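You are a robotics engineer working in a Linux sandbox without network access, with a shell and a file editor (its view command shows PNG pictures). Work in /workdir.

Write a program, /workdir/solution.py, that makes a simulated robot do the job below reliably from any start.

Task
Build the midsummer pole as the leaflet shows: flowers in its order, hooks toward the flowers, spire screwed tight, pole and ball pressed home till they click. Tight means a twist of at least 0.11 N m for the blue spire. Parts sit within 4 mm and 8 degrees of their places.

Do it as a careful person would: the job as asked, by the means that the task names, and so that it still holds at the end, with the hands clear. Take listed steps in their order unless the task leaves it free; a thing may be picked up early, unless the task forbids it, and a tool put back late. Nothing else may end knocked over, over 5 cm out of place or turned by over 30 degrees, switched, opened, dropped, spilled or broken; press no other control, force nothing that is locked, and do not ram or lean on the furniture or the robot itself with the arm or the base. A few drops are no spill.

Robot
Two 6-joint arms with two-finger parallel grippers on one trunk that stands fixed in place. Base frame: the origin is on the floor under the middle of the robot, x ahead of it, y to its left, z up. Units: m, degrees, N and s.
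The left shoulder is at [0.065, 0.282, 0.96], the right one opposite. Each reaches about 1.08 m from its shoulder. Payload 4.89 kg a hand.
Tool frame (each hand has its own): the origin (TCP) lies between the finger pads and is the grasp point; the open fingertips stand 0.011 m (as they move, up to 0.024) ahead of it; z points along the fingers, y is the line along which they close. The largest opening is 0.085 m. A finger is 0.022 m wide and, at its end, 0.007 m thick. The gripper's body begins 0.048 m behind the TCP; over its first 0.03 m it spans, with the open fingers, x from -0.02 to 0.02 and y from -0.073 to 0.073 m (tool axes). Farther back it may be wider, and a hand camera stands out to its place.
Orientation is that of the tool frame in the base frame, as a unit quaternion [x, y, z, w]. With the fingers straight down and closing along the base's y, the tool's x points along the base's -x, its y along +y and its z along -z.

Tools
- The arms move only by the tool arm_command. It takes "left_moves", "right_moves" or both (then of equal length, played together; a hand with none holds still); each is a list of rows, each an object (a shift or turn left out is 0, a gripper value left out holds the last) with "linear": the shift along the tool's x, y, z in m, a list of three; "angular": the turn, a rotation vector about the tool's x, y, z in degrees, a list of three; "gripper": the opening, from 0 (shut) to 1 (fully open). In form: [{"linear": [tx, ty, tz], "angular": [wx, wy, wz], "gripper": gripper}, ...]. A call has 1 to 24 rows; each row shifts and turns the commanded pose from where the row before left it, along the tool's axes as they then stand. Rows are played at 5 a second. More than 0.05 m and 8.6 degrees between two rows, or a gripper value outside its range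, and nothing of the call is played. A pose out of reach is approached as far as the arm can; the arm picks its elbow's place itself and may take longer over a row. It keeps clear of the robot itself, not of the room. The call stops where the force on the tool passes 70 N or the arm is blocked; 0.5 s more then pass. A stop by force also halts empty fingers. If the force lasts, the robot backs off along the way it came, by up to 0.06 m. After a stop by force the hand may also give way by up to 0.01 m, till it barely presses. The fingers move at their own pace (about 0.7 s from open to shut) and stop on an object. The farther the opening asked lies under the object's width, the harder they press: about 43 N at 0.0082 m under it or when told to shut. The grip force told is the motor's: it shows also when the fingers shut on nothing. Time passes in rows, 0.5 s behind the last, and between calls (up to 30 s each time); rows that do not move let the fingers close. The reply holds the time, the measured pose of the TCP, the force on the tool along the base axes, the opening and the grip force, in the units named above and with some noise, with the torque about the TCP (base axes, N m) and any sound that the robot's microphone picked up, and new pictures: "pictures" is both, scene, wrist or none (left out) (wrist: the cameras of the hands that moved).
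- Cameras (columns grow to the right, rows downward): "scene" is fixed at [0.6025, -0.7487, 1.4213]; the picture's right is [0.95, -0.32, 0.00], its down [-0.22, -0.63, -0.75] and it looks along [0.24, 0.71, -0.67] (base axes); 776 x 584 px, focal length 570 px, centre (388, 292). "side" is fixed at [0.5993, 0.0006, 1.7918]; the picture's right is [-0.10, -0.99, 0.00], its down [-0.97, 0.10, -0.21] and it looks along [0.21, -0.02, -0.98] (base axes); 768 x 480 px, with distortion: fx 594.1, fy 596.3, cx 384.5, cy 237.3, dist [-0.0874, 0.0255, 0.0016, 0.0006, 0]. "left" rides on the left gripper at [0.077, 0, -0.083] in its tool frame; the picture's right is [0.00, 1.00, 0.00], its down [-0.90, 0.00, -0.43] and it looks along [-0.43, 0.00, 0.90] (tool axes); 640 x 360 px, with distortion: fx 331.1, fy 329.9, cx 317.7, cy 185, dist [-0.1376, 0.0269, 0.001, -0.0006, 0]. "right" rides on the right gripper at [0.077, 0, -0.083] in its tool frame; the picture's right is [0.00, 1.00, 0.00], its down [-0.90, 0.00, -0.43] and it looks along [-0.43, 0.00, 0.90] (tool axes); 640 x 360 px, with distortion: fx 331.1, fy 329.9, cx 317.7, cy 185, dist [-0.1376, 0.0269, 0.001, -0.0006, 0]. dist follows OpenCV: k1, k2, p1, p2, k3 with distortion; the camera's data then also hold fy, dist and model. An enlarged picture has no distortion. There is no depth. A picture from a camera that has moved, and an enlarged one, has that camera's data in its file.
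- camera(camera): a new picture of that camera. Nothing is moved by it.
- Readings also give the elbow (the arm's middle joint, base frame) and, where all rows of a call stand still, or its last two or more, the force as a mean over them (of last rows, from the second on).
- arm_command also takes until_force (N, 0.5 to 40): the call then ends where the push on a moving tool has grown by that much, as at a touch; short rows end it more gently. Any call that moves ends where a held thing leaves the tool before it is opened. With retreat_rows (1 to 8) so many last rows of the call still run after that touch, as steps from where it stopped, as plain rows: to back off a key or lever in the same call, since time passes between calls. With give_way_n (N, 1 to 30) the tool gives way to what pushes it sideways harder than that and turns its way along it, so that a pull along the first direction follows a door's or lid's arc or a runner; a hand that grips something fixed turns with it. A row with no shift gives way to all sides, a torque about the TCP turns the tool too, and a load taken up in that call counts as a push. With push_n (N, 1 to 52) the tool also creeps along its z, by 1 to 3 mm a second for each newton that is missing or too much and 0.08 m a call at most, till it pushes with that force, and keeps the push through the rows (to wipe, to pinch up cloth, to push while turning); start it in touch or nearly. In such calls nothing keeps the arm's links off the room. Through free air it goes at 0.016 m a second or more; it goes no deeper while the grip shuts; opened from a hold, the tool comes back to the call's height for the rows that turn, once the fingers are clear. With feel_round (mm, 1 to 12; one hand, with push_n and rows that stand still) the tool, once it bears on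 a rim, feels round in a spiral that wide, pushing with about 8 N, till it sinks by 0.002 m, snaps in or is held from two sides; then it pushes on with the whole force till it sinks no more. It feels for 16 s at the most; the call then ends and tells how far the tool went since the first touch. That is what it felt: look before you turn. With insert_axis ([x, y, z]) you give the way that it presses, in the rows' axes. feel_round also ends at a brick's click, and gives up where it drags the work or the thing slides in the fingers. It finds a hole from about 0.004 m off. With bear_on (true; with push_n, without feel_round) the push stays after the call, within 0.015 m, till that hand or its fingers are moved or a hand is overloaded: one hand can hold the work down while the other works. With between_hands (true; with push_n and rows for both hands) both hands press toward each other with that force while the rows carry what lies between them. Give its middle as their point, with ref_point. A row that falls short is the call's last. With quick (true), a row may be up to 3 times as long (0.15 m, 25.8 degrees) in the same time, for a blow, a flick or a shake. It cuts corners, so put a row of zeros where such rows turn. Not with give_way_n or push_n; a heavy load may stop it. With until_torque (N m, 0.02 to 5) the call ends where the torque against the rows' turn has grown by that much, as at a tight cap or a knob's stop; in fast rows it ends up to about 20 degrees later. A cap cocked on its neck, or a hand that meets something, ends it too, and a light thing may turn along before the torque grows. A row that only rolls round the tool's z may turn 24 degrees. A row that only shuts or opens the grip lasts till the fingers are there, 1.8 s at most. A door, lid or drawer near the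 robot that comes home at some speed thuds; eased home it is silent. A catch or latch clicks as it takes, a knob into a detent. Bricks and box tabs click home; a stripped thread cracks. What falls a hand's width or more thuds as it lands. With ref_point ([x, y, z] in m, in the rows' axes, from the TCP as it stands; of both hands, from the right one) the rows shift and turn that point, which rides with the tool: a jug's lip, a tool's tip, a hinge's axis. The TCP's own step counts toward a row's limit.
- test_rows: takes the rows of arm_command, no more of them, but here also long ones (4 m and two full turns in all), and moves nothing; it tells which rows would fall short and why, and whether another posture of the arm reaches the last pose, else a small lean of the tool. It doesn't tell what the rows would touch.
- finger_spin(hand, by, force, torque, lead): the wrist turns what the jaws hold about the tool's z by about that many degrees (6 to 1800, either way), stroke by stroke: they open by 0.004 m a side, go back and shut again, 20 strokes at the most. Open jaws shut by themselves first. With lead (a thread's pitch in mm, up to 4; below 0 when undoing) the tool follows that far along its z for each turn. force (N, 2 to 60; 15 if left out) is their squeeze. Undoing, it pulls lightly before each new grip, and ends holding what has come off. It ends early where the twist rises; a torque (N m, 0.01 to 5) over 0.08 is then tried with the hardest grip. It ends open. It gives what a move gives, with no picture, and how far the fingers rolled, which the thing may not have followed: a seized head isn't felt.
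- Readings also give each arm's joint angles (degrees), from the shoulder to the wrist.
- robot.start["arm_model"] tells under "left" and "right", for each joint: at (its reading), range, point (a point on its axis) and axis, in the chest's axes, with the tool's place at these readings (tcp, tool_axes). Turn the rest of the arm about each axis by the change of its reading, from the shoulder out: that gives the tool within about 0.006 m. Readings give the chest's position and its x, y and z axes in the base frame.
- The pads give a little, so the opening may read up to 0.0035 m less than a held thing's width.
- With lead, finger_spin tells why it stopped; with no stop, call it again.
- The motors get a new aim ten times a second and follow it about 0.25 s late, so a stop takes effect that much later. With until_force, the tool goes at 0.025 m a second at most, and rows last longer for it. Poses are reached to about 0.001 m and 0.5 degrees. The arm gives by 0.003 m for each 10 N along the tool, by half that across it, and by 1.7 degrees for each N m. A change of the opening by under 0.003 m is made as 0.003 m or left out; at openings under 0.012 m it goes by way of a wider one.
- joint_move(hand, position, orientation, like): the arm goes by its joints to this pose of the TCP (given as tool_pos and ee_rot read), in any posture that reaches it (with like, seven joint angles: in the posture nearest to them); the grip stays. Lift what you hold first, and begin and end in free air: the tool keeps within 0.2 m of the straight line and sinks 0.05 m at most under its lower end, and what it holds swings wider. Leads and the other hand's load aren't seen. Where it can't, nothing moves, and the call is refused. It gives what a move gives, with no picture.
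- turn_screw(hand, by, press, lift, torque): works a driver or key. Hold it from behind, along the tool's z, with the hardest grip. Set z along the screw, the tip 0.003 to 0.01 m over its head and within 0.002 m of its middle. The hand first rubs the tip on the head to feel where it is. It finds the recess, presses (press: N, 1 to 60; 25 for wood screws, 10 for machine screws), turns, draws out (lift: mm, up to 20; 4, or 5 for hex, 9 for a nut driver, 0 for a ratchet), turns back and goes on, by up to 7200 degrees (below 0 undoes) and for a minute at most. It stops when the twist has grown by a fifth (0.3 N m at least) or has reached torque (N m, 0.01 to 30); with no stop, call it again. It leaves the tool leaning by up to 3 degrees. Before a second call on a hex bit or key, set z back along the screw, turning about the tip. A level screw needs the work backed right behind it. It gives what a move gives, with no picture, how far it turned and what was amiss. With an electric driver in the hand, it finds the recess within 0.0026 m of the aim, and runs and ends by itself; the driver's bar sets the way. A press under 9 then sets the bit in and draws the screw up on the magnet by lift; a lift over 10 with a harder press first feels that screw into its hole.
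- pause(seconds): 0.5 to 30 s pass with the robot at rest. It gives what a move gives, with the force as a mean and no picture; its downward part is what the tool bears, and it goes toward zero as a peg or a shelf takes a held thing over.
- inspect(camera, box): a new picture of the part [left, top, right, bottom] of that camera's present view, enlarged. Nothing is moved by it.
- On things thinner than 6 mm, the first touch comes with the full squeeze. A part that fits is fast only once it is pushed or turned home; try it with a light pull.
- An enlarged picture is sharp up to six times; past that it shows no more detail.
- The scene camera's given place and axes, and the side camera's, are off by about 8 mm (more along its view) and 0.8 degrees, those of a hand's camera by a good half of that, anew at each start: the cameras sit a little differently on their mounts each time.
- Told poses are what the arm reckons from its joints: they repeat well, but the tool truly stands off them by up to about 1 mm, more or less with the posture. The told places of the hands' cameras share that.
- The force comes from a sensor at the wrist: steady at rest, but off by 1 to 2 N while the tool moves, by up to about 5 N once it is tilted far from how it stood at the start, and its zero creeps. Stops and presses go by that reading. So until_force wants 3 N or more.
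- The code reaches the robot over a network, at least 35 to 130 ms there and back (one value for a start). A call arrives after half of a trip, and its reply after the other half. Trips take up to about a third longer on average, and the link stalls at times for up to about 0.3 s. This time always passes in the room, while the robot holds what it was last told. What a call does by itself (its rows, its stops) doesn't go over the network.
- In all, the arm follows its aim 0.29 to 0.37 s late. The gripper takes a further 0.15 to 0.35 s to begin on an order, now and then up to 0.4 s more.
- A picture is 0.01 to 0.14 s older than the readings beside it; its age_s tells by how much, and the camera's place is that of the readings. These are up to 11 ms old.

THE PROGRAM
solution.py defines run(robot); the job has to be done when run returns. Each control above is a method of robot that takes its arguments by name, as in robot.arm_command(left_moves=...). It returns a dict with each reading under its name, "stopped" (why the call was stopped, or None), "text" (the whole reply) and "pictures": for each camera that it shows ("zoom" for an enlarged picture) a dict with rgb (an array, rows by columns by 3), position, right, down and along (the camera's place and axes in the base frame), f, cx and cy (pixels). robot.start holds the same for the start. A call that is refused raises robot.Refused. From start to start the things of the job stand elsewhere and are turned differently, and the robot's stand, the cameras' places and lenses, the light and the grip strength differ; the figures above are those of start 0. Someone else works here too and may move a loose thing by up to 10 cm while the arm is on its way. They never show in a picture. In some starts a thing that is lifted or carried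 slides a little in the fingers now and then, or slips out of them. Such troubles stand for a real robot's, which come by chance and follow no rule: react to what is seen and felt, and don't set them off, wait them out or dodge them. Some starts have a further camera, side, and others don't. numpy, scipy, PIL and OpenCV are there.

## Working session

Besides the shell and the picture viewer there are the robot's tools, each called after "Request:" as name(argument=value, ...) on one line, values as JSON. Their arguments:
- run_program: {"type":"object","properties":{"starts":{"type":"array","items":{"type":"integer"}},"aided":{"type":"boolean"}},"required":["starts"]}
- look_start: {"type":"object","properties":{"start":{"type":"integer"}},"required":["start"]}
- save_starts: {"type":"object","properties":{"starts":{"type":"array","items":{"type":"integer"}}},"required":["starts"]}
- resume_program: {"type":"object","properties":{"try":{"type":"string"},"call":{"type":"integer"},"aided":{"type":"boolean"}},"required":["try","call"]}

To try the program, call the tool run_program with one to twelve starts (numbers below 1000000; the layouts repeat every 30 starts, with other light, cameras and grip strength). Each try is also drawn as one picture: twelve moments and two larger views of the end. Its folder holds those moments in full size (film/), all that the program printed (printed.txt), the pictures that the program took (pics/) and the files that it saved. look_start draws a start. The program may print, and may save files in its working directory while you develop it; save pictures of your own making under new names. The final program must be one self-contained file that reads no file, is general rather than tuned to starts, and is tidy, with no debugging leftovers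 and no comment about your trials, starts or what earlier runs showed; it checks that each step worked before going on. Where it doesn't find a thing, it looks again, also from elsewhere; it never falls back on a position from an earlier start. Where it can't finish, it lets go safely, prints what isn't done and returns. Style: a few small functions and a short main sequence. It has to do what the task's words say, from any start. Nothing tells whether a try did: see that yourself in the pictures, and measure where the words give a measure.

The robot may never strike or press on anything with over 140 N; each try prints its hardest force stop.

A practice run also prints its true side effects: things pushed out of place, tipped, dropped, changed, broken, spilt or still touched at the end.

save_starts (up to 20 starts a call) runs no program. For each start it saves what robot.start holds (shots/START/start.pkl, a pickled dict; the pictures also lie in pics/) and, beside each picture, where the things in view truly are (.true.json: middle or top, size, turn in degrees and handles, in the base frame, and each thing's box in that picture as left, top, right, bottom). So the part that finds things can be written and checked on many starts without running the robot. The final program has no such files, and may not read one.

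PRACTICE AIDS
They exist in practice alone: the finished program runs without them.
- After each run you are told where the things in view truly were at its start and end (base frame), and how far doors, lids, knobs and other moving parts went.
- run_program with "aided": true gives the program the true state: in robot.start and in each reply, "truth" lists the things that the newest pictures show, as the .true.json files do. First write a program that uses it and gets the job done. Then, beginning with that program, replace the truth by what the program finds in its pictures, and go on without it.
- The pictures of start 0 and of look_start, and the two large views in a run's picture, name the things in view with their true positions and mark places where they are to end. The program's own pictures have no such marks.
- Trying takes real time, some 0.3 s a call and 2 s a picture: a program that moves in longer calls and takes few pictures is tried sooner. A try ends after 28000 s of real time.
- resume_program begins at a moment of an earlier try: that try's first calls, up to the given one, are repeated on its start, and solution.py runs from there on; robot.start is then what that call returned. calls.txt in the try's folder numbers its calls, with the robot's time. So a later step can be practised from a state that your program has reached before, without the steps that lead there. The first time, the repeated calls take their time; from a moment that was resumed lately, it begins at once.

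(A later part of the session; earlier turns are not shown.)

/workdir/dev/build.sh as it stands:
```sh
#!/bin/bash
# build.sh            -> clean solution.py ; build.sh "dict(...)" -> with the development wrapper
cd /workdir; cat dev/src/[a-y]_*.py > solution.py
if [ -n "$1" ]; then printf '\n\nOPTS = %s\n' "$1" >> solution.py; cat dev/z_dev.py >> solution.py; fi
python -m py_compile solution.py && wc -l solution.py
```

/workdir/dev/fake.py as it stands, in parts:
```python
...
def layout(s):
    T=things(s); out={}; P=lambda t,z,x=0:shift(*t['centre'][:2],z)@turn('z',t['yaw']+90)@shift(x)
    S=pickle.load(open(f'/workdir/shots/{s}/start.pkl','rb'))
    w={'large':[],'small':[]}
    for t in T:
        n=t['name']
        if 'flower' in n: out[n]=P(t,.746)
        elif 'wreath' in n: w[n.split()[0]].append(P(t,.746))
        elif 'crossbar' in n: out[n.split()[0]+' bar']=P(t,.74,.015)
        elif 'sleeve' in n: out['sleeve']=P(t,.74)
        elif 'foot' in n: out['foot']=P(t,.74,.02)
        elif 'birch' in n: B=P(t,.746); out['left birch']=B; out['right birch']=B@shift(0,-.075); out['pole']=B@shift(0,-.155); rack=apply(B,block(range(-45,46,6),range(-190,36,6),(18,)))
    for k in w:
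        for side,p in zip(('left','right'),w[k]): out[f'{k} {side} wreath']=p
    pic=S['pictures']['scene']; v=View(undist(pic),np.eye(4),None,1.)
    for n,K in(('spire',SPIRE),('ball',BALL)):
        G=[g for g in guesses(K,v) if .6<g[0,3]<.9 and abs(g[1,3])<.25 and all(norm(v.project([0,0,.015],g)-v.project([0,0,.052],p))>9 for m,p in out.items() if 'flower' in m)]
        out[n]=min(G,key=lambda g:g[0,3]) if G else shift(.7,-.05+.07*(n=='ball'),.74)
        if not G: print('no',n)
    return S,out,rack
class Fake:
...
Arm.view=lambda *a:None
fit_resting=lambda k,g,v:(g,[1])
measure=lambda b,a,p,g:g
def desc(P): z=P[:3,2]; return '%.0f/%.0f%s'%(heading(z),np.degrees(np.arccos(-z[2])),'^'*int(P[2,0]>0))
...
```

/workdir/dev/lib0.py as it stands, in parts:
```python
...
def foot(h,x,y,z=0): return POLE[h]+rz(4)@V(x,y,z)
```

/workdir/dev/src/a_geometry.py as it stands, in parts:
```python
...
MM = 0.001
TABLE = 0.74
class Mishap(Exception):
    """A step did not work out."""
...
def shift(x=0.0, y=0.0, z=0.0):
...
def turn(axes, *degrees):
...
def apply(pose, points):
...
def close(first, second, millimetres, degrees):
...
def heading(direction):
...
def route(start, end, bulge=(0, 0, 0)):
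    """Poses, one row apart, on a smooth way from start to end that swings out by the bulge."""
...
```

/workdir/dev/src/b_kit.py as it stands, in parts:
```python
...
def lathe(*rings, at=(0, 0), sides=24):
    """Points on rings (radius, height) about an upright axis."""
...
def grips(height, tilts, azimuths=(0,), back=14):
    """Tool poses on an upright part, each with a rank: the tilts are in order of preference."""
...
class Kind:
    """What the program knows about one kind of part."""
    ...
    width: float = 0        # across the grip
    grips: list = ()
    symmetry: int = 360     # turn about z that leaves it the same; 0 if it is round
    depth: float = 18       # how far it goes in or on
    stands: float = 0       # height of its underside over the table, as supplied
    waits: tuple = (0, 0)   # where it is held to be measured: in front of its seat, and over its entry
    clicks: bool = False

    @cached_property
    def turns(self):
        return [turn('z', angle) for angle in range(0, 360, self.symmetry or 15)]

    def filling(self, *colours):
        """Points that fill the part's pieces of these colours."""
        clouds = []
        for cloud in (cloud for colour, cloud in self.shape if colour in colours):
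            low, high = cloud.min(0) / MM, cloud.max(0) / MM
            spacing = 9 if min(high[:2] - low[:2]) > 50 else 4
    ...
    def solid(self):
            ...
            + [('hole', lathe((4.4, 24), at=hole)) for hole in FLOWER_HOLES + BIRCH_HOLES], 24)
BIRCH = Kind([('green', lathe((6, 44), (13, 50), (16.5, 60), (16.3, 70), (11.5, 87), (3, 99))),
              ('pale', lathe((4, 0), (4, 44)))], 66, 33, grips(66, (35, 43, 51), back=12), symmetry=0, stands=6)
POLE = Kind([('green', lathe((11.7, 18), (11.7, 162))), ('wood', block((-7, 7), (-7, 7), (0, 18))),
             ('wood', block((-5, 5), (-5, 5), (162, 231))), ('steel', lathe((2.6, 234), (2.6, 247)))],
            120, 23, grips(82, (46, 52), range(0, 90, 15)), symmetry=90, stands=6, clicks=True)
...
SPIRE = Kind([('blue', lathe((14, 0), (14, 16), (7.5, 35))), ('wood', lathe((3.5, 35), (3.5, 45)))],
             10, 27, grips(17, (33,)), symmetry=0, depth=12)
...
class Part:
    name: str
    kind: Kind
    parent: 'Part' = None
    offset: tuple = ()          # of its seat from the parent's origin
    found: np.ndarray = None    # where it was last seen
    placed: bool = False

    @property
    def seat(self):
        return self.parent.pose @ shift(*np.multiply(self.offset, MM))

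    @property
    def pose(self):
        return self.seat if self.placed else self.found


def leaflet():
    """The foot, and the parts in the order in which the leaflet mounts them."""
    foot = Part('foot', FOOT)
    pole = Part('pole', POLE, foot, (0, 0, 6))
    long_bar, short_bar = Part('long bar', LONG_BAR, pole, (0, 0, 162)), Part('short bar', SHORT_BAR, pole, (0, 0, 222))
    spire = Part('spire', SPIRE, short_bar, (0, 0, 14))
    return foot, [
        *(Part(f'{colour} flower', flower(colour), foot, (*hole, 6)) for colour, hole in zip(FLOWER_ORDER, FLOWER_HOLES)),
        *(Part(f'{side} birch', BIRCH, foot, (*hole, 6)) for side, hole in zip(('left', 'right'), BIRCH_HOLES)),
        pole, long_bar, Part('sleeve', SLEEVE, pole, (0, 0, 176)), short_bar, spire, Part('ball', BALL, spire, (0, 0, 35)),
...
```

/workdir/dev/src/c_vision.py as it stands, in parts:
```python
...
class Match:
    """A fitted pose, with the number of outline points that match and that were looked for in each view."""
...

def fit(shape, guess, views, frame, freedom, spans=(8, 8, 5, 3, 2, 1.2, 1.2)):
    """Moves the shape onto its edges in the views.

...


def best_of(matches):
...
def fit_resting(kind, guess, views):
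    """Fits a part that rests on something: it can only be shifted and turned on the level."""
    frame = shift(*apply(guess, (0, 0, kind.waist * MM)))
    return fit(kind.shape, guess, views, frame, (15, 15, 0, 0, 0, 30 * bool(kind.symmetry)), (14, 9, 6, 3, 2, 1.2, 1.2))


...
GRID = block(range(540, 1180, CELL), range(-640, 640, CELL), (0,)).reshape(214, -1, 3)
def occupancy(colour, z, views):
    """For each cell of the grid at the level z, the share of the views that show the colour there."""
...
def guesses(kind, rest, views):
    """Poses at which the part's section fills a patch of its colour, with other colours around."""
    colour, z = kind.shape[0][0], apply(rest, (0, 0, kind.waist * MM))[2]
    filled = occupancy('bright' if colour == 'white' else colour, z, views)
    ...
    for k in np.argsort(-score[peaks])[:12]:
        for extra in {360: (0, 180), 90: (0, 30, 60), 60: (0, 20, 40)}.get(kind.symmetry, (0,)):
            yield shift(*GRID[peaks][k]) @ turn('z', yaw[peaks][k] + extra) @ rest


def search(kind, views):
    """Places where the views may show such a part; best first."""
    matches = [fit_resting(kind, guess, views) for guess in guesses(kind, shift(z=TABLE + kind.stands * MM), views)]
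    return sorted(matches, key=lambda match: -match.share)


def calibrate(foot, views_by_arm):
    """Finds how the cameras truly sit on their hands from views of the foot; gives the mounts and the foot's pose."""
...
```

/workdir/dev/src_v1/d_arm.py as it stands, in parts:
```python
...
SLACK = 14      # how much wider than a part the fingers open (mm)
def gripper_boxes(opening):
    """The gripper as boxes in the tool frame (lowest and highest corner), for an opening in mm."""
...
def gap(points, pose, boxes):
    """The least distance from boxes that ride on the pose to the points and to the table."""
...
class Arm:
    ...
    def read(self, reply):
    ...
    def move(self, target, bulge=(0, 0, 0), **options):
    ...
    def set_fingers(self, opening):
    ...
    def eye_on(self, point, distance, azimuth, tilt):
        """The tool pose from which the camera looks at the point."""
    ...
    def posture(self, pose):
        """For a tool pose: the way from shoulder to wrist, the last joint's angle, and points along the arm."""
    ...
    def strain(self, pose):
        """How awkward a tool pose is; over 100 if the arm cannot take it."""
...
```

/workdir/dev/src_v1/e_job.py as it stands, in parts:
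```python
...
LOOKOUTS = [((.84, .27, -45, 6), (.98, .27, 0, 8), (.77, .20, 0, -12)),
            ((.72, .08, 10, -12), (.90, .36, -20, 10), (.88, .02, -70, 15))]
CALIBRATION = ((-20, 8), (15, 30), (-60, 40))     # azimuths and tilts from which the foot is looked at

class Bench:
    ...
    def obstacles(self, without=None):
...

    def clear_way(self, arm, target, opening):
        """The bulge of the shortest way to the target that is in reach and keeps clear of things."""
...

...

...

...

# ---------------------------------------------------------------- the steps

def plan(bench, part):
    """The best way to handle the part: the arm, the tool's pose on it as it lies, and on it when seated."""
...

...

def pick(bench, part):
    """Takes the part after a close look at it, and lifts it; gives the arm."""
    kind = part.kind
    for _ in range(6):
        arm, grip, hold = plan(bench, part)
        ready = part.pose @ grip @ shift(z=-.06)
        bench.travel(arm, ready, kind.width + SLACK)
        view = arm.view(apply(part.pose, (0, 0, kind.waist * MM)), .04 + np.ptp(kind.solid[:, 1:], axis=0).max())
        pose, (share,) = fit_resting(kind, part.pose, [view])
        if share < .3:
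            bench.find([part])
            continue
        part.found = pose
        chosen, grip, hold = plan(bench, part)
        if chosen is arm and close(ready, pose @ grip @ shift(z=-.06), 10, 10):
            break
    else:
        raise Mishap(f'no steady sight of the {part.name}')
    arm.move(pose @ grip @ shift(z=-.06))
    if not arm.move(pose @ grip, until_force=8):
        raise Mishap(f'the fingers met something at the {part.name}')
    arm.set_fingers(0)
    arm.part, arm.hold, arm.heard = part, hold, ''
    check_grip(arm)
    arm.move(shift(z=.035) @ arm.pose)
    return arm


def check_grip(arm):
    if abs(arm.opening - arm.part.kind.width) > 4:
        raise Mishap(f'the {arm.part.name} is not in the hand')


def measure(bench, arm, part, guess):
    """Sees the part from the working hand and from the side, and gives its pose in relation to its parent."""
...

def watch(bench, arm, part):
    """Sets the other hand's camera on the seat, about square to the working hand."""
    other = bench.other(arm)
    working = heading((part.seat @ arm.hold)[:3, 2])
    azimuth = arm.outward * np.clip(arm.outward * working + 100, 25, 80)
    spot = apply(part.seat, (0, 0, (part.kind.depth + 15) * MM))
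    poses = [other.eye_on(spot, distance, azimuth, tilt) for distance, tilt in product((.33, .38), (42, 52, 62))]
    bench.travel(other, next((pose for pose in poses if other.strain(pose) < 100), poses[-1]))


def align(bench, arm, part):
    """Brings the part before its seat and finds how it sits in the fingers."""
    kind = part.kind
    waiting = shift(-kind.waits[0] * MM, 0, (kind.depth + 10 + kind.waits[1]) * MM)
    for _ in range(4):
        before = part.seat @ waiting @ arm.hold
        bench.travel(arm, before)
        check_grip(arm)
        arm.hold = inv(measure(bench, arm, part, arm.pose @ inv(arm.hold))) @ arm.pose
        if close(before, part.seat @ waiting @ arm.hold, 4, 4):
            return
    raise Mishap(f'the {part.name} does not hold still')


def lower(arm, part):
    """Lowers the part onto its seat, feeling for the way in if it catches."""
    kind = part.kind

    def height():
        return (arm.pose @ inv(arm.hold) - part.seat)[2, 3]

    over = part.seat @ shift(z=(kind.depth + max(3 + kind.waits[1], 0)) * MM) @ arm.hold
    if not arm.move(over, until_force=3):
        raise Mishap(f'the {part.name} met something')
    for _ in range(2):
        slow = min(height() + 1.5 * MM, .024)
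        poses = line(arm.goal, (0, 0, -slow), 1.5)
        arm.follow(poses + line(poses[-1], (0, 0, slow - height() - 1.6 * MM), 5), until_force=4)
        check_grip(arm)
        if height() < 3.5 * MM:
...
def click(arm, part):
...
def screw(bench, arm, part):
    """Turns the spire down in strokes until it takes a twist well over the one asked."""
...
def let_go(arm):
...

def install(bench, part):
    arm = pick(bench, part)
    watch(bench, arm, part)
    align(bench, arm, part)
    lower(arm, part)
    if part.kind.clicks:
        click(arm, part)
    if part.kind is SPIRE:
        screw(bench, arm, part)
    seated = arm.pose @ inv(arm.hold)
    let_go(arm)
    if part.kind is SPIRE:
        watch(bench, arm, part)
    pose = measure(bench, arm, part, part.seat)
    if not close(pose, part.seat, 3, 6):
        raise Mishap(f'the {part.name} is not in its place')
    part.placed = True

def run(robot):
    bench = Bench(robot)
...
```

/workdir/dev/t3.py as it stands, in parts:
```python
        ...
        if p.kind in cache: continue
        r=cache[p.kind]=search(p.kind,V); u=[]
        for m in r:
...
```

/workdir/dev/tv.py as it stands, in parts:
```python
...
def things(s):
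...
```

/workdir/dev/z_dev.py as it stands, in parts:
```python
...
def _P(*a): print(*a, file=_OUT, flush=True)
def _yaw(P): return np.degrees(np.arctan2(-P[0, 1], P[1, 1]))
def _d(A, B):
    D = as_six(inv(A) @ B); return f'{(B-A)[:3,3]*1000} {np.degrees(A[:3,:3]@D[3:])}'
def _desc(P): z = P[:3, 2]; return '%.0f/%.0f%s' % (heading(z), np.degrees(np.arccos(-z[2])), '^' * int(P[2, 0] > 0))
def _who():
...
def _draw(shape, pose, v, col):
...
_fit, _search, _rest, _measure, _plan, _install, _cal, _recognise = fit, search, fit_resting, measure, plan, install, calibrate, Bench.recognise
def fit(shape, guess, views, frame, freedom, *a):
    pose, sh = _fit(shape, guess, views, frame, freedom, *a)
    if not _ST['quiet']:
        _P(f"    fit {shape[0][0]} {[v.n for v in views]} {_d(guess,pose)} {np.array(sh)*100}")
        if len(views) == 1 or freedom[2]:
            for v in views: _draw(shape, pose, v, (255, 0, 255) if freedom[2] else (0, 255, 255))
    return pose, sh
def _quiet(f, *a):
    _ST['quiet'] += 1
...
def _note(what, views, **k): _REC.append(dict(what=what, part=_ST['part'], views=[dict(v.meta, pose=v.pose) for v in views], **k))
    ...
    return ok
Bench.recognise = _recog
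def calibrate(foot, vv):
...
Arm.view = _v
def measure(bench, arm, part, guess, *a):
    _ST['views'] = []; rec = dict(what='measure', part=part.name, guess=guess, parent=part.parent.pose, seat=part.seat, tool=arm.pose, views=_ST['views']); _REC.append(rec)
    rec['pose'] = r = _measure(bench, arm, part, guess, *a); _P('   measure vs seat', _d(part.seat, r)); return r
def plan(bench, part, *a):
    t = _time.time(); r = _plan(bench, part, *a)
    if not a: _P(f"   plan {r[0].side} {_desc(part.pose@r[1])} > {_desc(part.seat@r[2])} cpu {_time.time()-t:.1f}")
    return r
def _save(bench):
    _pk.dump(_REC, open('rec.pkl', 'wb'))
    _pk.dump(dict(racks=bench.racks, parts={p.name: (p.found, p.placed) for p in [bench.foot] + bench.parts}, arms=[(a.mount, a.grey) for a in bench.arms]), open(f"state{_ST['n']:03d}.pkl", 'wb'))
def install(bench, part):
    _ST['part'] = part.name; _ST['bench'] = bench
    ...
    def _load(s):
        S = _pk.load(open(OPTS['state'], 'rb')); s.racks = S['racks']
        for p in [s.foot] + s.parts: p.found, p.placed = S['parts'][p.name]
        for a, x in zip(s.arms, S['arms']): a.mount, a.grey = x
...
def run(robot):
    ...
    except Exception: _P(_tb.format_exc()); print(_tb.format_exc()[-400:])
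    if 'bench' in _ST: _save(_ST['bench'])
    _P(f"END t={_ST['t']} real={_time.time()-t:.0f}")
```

```bash
cd /workdir/dev; export OMP_NUM_THREADS=1; python - <<'EOF'
p='src/b_kit.py'; s=open(p).read()
a=s.index("BIRCH = Kind"); b=s.index("POLE = Kind")
s=s[:a]+'''BIRCH = Kind([('green', lathe((4.5, 48), (12.3, 54), (16.4, 61), (16.8, 67), (15.5, 77), (12.6, 86), (7.3, 95), (2, 100.5))),
              ('pale', lathe((3, 0), (4, 1.5), (4, 48)))], 68, 33, grips(66, (35, 43, 51), back=12), symmetry=0, stands=6)
'''+s[b:]
s=s.replace('''    placed: bool = False

    @property
    def seat(self):
        return self.parent.pose @ shift(*np.multiply(self.offset, MM))

    @property
    def pose(self):
        return self.seat if self.placed else self.found
''','''    placed: bool = False
    twist: float = 0            # how far it has turned on its seat

    @property
    def seat(self):
        return self.parent.pose @ shift(*np.multiply(self.offset, MM))

    @property
    def pose(self):
        return self.seat @ turn('z', self.twist) if self.placed else self.found
''')
s=s.replace('''    @cached_property
    def turns(self):''','''    def middle(self, pose):
        return apply(pose, (0, 0, self.waist * MM))

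    @cached_property
    def turns(self):''')
s=s.replace("long_bar, short_bar = Part(","long_bar, short_bar = Part(").replace("spire = Part('spire', SPIRE, short_bar, (0, 0, 14))","spire = Part('spire', SPIRE, short_bar, (0, 0, 14))")
open(p,'w').write(s)
p='src/c_vision.py'; s=open(p).read()
s=s.replace("frame = shift(*apply(guess, (0, 0, kind.waist * MM)))","frame = shift(*kind.middle(guess))").replace("apply(rest, (0, 0, kind.waist * MM))[2]","kind.middle(rest)[2]")
s=s.replace('''        for extra in {360: (0, 180), 90: (0, 30, 60), 60: (0, 20, 40)}.get(kind.symmetry, (0,)):
            yield shift(*GRID[peaks][k]) @ turn('z', yaw[peaks][k] + extra) @ rest
''','''        for extra in (0, 180)[:1 + (kind.symmetry == 360)]:
            yield shift(*GRID[peaks][k]) @ turn('z', yaw[peaks][k] + extra) @ rest
''')
s=s.replace('''    return fit(kind.shape, guess, views, frame, (15, 15, 0, 0, 0, 30 * bool(kind.symmetry)), (14, 9, 6, 3, 2, 1.2, 1.2))
''','''    angles = range(0, kind.symmetry, 20) if 0 < kind.symmetry <= 90 else (0,)
    return best_of(fit(kind.shape, guess @ turn('z', angle), views, frame, (15, 15, 0, 0, 0, 30 * bool(kind.symmetry)),
                       (14, 9, 6, 3, 2, 1.2, 1.2)) for angle in angles)
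''')
s=s.replace('''    """Places where the views may show such a part; best first."""
    matches = [fit_resting(kind, guess, views) for guess in guesses(kind, shift(z=TABLE + kind.stands * MM), views)]
    return sorted(matches, key=lambda match: -match.share)
''','''    """Places where the views may show such a part."""
    return [fit_resting(kind, guess, views) for guess in guesses(kind, shift(z=TABLE + kind.stands * MM), views)]
''')
open(p,'w').write(s)
p='t3.py'; s=open(p).read(); s=s.replace("search(p.kind,V);","sorted(search(p.kind,V),key=lambda m:-m.share);"); open(p,'w').write(s)

p='src/e_job.py'; s=open(p).read()
a=s.index("    def clear_way"); b=s.index("# ---------------------------------------------------------------- the steps")
s=s[:a]+'''    def apart(self, arm, pose):
        """How far the arm is from the other one when its tool has that pose."""
        other = self.other(arm)
        return norm(arm.posture(pose)[2][:, None] - other.posture(other.pose)[2], axis=2).min()

    def clear_way(self, arm, target, opening):
        """The bulge of the shortest way to the target that is in reach and keeps clear of things."""
        points, boxes = self.obstacles(), gripper_boxes(opening)

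        def room(pose):
            free = min(gap(points, pose, boxes), self.apart(arm, pose) - ELBOW_ROOM + .025)
            if not arm.part:
                return free
            load = np.array([[arm.part.kind.solid.min(0), arm.part.kind.solid.max(0)]])
            return min(free, gap(points, pose @ inv(arm.hold), load))

        ends = [(end[:3, 3], room(end) - 2 * MM) for end in (arm.pose, target)]
        options = []
        for back, rise in sorted(product((0, .1, .2, .3), (0, .05, .1, .16, .24, .32)), key=norm):
            fault = 0
            for pose in route(arm.pose, target, (-back, 0, rise))[:-1]:
                wanted = min(.025, *(free + .1 * norm(pose[:3, 3] - end) for end, free in ends))
                fault += max(wanted - room(pose), 0) + .01 * (arm.strain(pose) > 100)
            options.append((fault, (-back, 0, rise)))
            if not fault:
                break
        return min(options)[1]

    def travel(self, arm, target, opening=None):
        """Moves a hand through free air, after sending the other hand home if it is in the way."""
        other = self.other(arm)
        if min(self.apart(arm, pose) for pose in route(arm.pose, target)) < ELBOW_ROOM and not other.part:
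            other.move(other.home, self.clear_way(other, other.home, other.opening))
        if not arm.move(target, self.clear_way(arm, target, opening or arm.opening), opening=opening):
            raise Mishap(f'the {arm.side} arm was stopped on its way')

    def look(self, arm, point, distance, azimuth, tilt, height=1):
        self.travel(arm, arm.eye_on(point, distance, azimuth, tilt))
        return arm.view(point, height)

    def overviews(self):
        """Yields rounds of pictures of the whole table."""
        for lookouts in LOOKOUTS:
            yield [self.look(arm, (x, y * arm.outward - .04, TABLE), .45, azimuth * arm.outward, tilt)
                   for arm in self.arms for x, y, azimuth, tilt in lookouts]

    def recognise(self, parts, views):
        """Gives the parts their places in the views, the surest first; tells which are still missing."""
        for part in parts:
            part.found = None
        matches = [(kind, match) for kind in dict.fromkeys(part.kind for part in parts) for match in search(kind, views)]
        for kind, match in sorted(matches, key=lambda pair: -pair[1].share):
            taken = [part.kind.middle(part.pose) for part in self.parts if part.pose is not None]
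            part = next((part for part in parts if part.kind is kind and part.found is None), None)
            if part and match.share > .38 and all(norm((kind.middle(match.pose) - spot)[:2]) > .025 for spot in taken):
                part.found = match.pose
        return [part for part in parts if part.found is None]

    def find(self, parts):
        for views in self.overviews():
            parts = self.recognise(parts, views)
            if not parts:
                return views
        raise Mishap('not found: ' + ', '.join(part.name for part in parts))

    def survey(self):
        """Calibrates the cameras on the foot, then finds the parts and their racks."""
        for views in self.overviews():
            if any(not self.recognise([self.foot], [view]) for view in views):
                break
        else:
            raise Mishap('not found: foot')
        middle = apply(self.foot.pose, (-.02, 0, .024))
        closer = [[self.look(arm, middle, .32, azimuth * arm.outward, tilt, .22)
                   for azimuth, tilt in CALIBRATION] for arm in self.arms]
        mounts, self.foot.found = calibrate(self.foot.pose, [closer[0] + views[:3], closer[1] + views[3:]])
        for arm, mount in zip(self.arms, mounts):
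            arm.mount = mount
        missing = self.recognise(self.parts, views)
        if missing:
            self.find(missing)
        wood = np.uint8(occupancy('wood', TABLE + .024, views) > .3)
        self.racks = GRID[::2, ::2][cv2.morphologyEx(wood, cv2.MORPH_OPEN, np.ones((6, 6)))[::2, ::2] > 0] + (0, 0, TABLE + .024)
        for part in self.parts[-4:]:
            self.racks[norm(self.racks[:, :2] - part.pose[:2, 3], axis=1) < .07, 2] = TABLE + .008


'''+s[b:]
s=s.replace("CALIBRATION = ((-20","ELBOW_ROOM = .17    # least distance between the two arms' middle lines\nCALIBRATION = ((-20")
a=s.index("def pick("); b=s.index("def check_grip")
s=s[:a]+'''def pick(bench, part):
    """Takes the part after a close look at it, and lifts it; gives the arm."""
    kind = part.kind
    for _ in range(6):
        arm, grip, hold = plan(bench, part)
        views = []
        if kind is POLE:    # only its square top shows how it is turned
            top = apply(part.pose, (0, 0, .2))
            views = [bench.look(arm, top, .24, azimuth * arm.outward, 25, .12) for azimuth in (-35, 10)]
        ready = part.pose @ grip @ shift(z=-.06)
        bench.travel(arm, ready, kind.width + SLACK)
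        views.append(arm.view(kind.middle(part.pose), .04 + np.ptp(kind.solid[:, 1:], axis=0).max()))
        match = fit_resting(kind, part.pose, views)
        if match.matched[-1] < .3 * match.looked[-1] + 3:
            bench.find([part])
            continue
        part.found = match.pose
        chosen, grip, hold = plan(bench, part)
        if chosen is arm and close(ready, part.pose @ grip @ shift(z=-.06), 15, 16):
            break
    else:
        raise Mishap(f'no steady sight of the {part.name}')
    arm.move(part.pose @ grip @ shift(z=-.06))
    if not arm.move(part.pose @ grip, until_force=8):
        raise Mishap(f'the fingers met something at the {part.name}')
    arm.set_fingers(0)
    arm.part, arm.hold, arm.heard = part, hold, ''
    check_grip(arm)
    arm.move(shift(z=.035) @ arm.pose)
    return arm


'''+s[b:]
a=s.index("def measure("); b=s.index("def align")
s=s[:a]+'''def watch(bench, arm, part):
    """Sets the other hand's camera on the seat, about square to the working hand."""
    other = bench.other(arm)
    working = heading((part.seat @ arm.hold)[:3, 2])
    azimuth = arm.outward * np.clip(arm.outward * working + 100, 25, 80)
    spot = apply(part.seat, (0, 0, (part.kind.depth + 15) * MM))
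    poses = [other.eye_on(spot, distance, azimuth, tilt) for distance, tilt in product((.33, .38), (42, 52, 62))]
    pose = min(poses, key=lambda pose: other.strain(pose) > 100 or bench.apart(other, pose) < ELBOW_ROOM)
    if not close(other.pose, pose, 20, 8):
        bench.travel(other, pose)


def measure(bench, arm, part, guess):
    """Sees the part from the working hand and from the side, and gives its pose in relation to its parent."""
    kind, parent = part.kind, part.parent
    watch(bench, arm, part)
    spot = (apply(part.seat, (0, 0, kind.depth * MM)) + apply(guess, (0, 0, kind.waist * MM / 2))) / 2
    views = [hand.view(spot, .12 + np.ptp(kind.solid[:, 1]) / 4) for hand in (arm, bench.other(arm))]
    match = fit(parent.kind.shape, parent.pose, views, shift(*parent.pose[:3, 3]), (8, 8, 0, 0, 0, 5 * (parent.kind.symmetry == 360)))
    if match.share < .25:
        raise Mishap(f'the {parent.name} is not where it was')
    if parent.placed:
        bench.foot.found = shift(*(match.pose - parent.pose)[:3, 3]) @ bench.foot.pose
        parent.twist += heading((inv(parent.pose) @ match.pose)[:3, 0])
    else:
        parent.found = match.pose
    for view in views:
        frame = shift(*spot - view.pose[:3, 3]) @ view.pose
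        seen = fit(parent.kind.shape, parent.pose, [view], frame, (2, 2, 0, 0, 0, 0), (3, 2, 1.2, 1.2)).pose
        view.pose = parent.pose @ inv(seen) @ view.pose
    freedom = (8, 8, 8, 10, 10, 10 * bool(kind.symmetry))
    match = best_of(fit(kind.shape, guess, views, guess @ shift(z=kind.waist * MM), freedom, spans)
                    for spans in ((3, 3, 2, 1.2, 1.2), (8, 8, 5, 3, 2, 1.2, 1.2)))
    if match.share < .25 or match.matched.min() < 8:
        raise Mishap(f'the {part.name} is not seen')
    return match.pose


'''+s[b:]
a=s.index("def install("); b=s.index("def run(")
s=s[:a]+'''def install(bench, part):
    arm = pick(bench, part)
    align(bench, arm, part)
    lower(arm, part)
    if part.kind.clicks:
        click(arm, part)
    if part.kind is SPIRE:
        screw(bench, arm, part)
    let_go(arm)
    pose = measure(bench, arm, part, part.seat)
    if not close(pose, part.seat, 3.5, 7.5):
        raise Mishap(f'the {part.name} is not in its place')
    part.placed = True


'''+s[b:]
open(p,'w').write(s)

p='z_dev.py'; s=open(p).read()
a=s.index("def fit(shape"); b=s.index("def _quiet")
s=s[:a]+'''def fit(shape, guess, views, frame, freedom, *a):
    m = _fit(shape, guess, views, frame, freedom, *a)
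    if not _ST['quiet']:
        _P(f"    fit {shape[0][0]} {[v.n for v in views]} {_d(guess,m.pose)} {m.share:.2f} {m.matched}")
        if len(views) == 1: _draw(shape, m.pose, views[0], (0, 255, 255))
        _ST['last'] = views
    return m
'''+s[b:]
a=s.index("def search(kind"); b=s.index("Bench.recognise = _recog")
s=s[:a]+'''def search(kind, views, *a):
    r = _quiet(_search, kind, views, *a); _ST.setdefault('r', {})[kind] = r; return r
def fit_resting(kind, guess, views):
    m = _quiet(_rest, kind, guess, views)
    if not _ST['quiet']:
        _P(f"    rest {[v.n for v in views]} {_d(guess,m.pose)} {m.share:.2f} {m.matched}"); _note('rest', views, guess=guess, pose=m.pose)
        for v in views: _draw(kind.shape, m.pose, v, (255, 0, 255))
    return m
def _recog(s, parts, views, *a):
    out = _recognise(s, parts, views, *a); _note('search', views, name=[p.name for p in parts], pose=[p.found for p in parts])
    for part in parts:
        ok = part.found is not None
        _P(f"  recognise {part.name}", *((part.found[:3, 3] * 1000, '%.0f' % _yaw(part.found), 'up %.2f' % part.found[2, 2]) if ok else ('NO',)), sorted([int(x.share * 100) for x in _ST['r'][part.kind]])[::-1][:4])
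        if ok:
            for v in views: _draw(part.kind.shape, part.found, v, (255, 0, 255))
    return out
'''+s[b:]
a=s.index("def measure(bench"); b=s.index("def plan(bench")
s=s[:a]+'''def measure(bench, arm, part, guess, *a):
    _ST['views'] = []; rec = dict(what='measure', part=part.name, guess=guess, parent=part.parent.pose, seat=part.seat, tool=arm.pose, views=_ST['views']); _REC.append(rec)
    try: rec['pose'] = r = _measure(bench, arm, part, guess, *a)
    finally: _ST['views'] = []
    _P('   measure vs seat', _d(part.seat, r))
    for v in _ST['last']: _draw(part.kind.shape, r, v, (255, 0, 255))
    return r
'''+s[b:]
s=s.replace("np.degrees(np.arccos(-z[2]))","np.degrees(np.arccos(np.clip(-z[2], -1, 1)))")
s=s.replace("    if 'bench' in _ST: _save(_ST['bench'])\n","    _pk.dump(_REC, open('rec.pkl', 'wb'))\n    if 'bench' in _ST: _save(_ST['bench'])\n")
s=s.replace("(p.found, p.placed) for","(p.found, p.placed, p.twist) for").replace("p.found, p.placed = S","p.found, p.placed, p.twist = S")
open(p,'w').write(s)
p='fake.py'; s=open(p).read()
a=s.index("    pic=S['pictures']"); b=s.index("    return S,out,rack")
s=s[:a]+"    out['spire']=shift(.69,-.07,.74); out['ball']=shift(.70,.02,.74)\n"+s[b:]
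s=s.replace("fit_resting=lambda k,g,v:(g,[1])","fit_resting=lambda k,g,v:Match(g,np.array([99]),np.array([99]))").replace("measure=lambda b,a,p,g:g","measure=lambda b,a,p,g:(watch(b,a,p),g)[1]")
open(p,'w').write(s)
EOF
python fake.py 1 2 & python fake.py 3 5 >/tmp/o2; wait; cat /tmp/o2
```

```text
1 sim 701 cpu 15 set() survey g30 | white :l 4/30>-21/30 g11 | blue f:l 4/30>-81/30 g6 | yellow:l 4/30>-81/30 g6 | pink f:l 4/30>-81/30 g6 | red fl:l 4/30>-81/30 g6 | purple:l 4/30>-81/30 g6 | orange:l 4/30>-81/30 g6 | left b:r -1/35>24/35 g17 | right :r -1/35>9/35 g18 | pole:r 14/46>-6/46 g22 | long b:r 89/45^>84/45^ g6 | sleeve:r -14/35>9/35 g5 | short :r 95/45^>84/45^ g6 | spire:r 15/33>69/33 g1 | ball:l -15/35>-21/35 g1 | large :l -4/40>-6/40 g1 | large :l -4/40>-6/40 g1 | small :l -4/52>-6/52 g1 | small :l -4/52>-6/52 g1
2 sim 716 cpu 15 set() survey g30 | white :l -3/30>-9/30 g13 | blue f:l -3/30>51/30 g5 | yellow:l -3/30>51/30 g5 | pink f:l -18/30>-84/30 g6 | red fl:l -18/30>-84/30 g6 | purple:l -18/30>-84/30 g6 | orange:l -18/30>-84/30 g6 | left b:r 6/35>21/35 g14 | right :r -9/35>6/35 g18 | pole:r 6/46>-9/46 g22 | long b:r 99/45^>81/45^ g6 | sleeve:r -7/35>21/35 g4 | short :r 68/45^>81/45^ g6 | spire:r 15/33>66/33 g1 | ball:l -15/35>-24/35 g1 | large :l -9/40>-9/40 g1 | large :l -9/40>-9/40 g1 | small :l -9/52>-9/52 g1 | small :l -9/52>-9/52 g1
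3 sim 701 cpu 16 set() survey g30 | white :l -5/30>-10/30 g11 | blue f:l -5/30>-70/30 g6 | yellow:l -5/30>-70/30 g6 | pink f:l -5/30>-70/30 g6 | red fl:l -5/30>-70/30 g6 | purple:l -5/30>-70/30 g6 | orange:l -5/30>-70/30 g6 | left b:r 10/35>20/35 g14 | right :r 10/35>5/35 g6 | pole:r 10/46>5/46 g22 | long b:r 88/45^>95/45^ g6 | sleeve:r 5/35>20/35 g5 | short :r 100/45^>95/45^ g6 | spire:r 15/33>80/33 g1 | ball:l -15/35>-25/35 g2 | large :l -6/40>5/40 g1 | large :l -6/40>5/40 g1 | small :l -6/52>5/52 g1 | small :l -6/52>5/52 g1
5 sim 715 cpu 14 set() survey g30 | white :l 2/30>-11/30 g13 | blue f:l 2/30>49/30 g4 | yellow:l 2/30>49/30 g5 | pink f:l -13/30>-86/30 g6 | red fl:l -13/30>-86/30 g6 | purple:l -13/30>-86/30 g6 | orange:l -13/30>-86/30 g6 | left b:r 5/35>19/35 g17 | right :r -10/35>4/35 g21 | pole:r -25/46>34/46 g6 | long b:r 94/45^>79/45^ g6 | sleeve:r -9/35>19/35 g4 | short :r 87/45^>79/45^ g6 | spire:r 15/33>64/33 g1 | ball:l -15/35>-26/35 g1 | large :l -10/40>-11/40 g1 | large :l -10/40>-11/40 g1 | small :l -10/52>-11/52 g1 | small :l -10/52>-11/52 g1
```

```bash
cd /workdir; dev/build.sh "dict(skip=('blue f','yellow','pink','red','purple','right birch'), go_on=1)"
```

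```text
1020 solution.py
```

Request:
run_program(starts=[1,2])

```text
start 1: the program ran to its end; ended at 302 s after 151 calls; force stops 0; side effects: mp bar short is still touched; picture: runs/021_start1/film.png
truly, at the start (base frame, m): pole foot middle [0.868, -0.047, 0.752], turned -96.0 degrees; long crossbar middle [0.674, -0.311, 0.747], turned -91.0 degrees; large wreath middle [0.69, 0.354, 0.771], turned -94.0 degrees; large wreath middle [0.685, 0.282, 0.771], turned -94.0 degrees; short crossbar middle [0.832, -0.307, 0.747], turned -85.0 degrees; small wreath middle [0.681, 0.21, 0.766], turned -94.0 degrees; small wreath middle [0.676, 0.138, 0.766], turned -94.0 degrees; pole sleeve middle [0.771, -0.372, 0.763], turned -89.0 degrees; white flower middle [0.918, 0.17, 0.775], turned -71.0 degrees; blue flower middle [0.945, 0.272, 0.775], turned -71.0 degrees; yellow flower middle [0.861, 0.335, 0.775], turned -71.0 degrees; pink flower middle [0.964, 0.217, 0.775], turned -71.0 degrees; red flower middle [0.899, 0.225, 0.775], turned -71.0 degrees; purple flower middle [0.88, 0.28, 0.775], turned -71.0 degrees; orange flower middle [0.926, 0.326, 0.775], turned -71.0 degrees; little birch middle [0.94, -0.253, 0.796], turned -76.0 degrees
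truly, at the end (base frame, m): pole foot middle [0.868, -0.047, 0.752], turned -96.0 degrees; long crossbar middle [0.873, -0.048, 0.915], turned -94.0 degrees; large wreath middle [0.69, 0.354, 0.771], turned -94.0 degrees; large wreath middle [0.685, 0.282, 0.771], turned -94.0 degrees; short crossbar middle [0.588, -0.373, 1.025], turned 19.0 degrees; small wreath middle [0.681, 0.21, 0.766], turned -94.0 degrees; small wreath middle [0.676, 0.138, 0.766], turned -94.0 degrees; pole sleeve middle [0.888, -0.048, 0.945], turned -79.0 degrees; white flower middle [0.834, 0.068, 0.775], turned -96.0 degrees; blue flower middle [0.945, 0.272, 0.775], turned -71.0 degrees; yellow flower middle [0.861, 0.335, 0.775], turned -71.0 degrees; pink flower middle [0.964, 0.217, 0.775], turned -71.0 degrees; red flower middle [0.899, 0.225, 0.775], turned -71.0 degrees; purple flower middle [0.88, 0.28, 0.775], turned -71.0 degrees; orange flower middle [0.812, -0.153, 0.775], turned -100.0 degrees; little birch middle [0.94, -0.253, 0.796], turned -76.0 degrees
Stopped: the pole is not where it was. Not done: blue flower, yellow flower, pink flower, red flower, purple flower, right birch, short bar, spire, ball, large left wreath, large right wreath, small left wreath, small right wreath

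start 2: the program ran to its end; ended at 192 s after 99 calls; force stops 0; side effects: none; picture: runs/021_start2/film.png
truly, at the start (base frame, m): pole foot middle [0.862, -0.056, 0.752], turned -99.0 degrees; long crossbar middle [0.67, -0.333, 0.747], turned -81.0 degrees; large wreath middle [0.7, 0.373, 0.771], turned -99.0 degrees; large wreath middle [0.689, 0.302, 0.771], turned -99.0 degrees; short crossbar middle [0.843, -0.28, 0.747], turned -112.0 degrees; small wreath middle [0.678, 0.231, 0.766], turned -99.0 degrees; small wreath middle [0.667, 0.16, 0.766], turned -99.0 degrees; pole sleeve middle [0.801, -0.438, 0.763], turned -112.0 degrees; white flower middle [0.818, 0.191, 0.775], turned -93.0 degrees; blue flower middle [0.88, 0.275, 0.775], turned -93.0 degrees; yellow flower middle [0.826, 0.365, 0.775], turned -93.0 degrees; pink flower middle [0.877, 0.217, 0.775], turned -93.0 degrees; red flower middle [0.821, 0.249, 0.775], turned -93.0 degrees; purple flower middle [0.824, 0.307, 0.775], turned -93.0 degrees; orange flower middle [0.883, 0.333, 0.775], turned -93.0 degrees; little birch middle [0.96, -0.263, 0.796], turned -84.0 degrees
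truly, at the end (base frame, m): pole foot middle [0.862, -0.056, 0.752], turned -99.0 degrees; long crossbar middle [0.67, -0.333, 0.747], turned -81.0 degrees; large wreath middle [0.7, 0.373, 0.771], turned -99.0 degrees; large wreath middle [0.689, 0.302, 0.771], turned -99.0 degrees; short crossbar middle [0.843, -0.28, 0.747], turned -112.0 degrees; small wreath middle [0.678, 0.231, 0.766], turned -99.0 degrees; small wreath middle [0.667, 0.16, 0.766], turned -99.0 degrees; pole sleeve middle [0.801, -0.438, 0.763], turned -112.0 degrees; white flower middle [0.834, 0.06, 0.775], turned -98.0 degrees; blue flower middle [0.88, 0.275, 0.775], turned -93.0 degrees; yellow flower middle [0.826, 0.365, 0.775], turned -93.0 degrees; pink flower middle [0.877, 0.217, 0.775], turned -93.0 degrees; red flower middle [0.821, 0.249, 0.775], turned -93.0 degrees; purple flower middle [0.824, 0.307, 0.775], turned -93.0 degrees; orange flower middle [0.8, -0.159, 0.775], turned -98.0 degrees; little birch middle [0.96, -0.263, 0.796], turned -84.0 degrees
Stopped: the pole is not in its place. Not done: blue flower, yellow flower, pink flower, red flower, purple flower, right birch, pole, long bar, sleeve, short bar, spire, ball, large left wreath, large right wreath, small left wreath, small right wreath
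```

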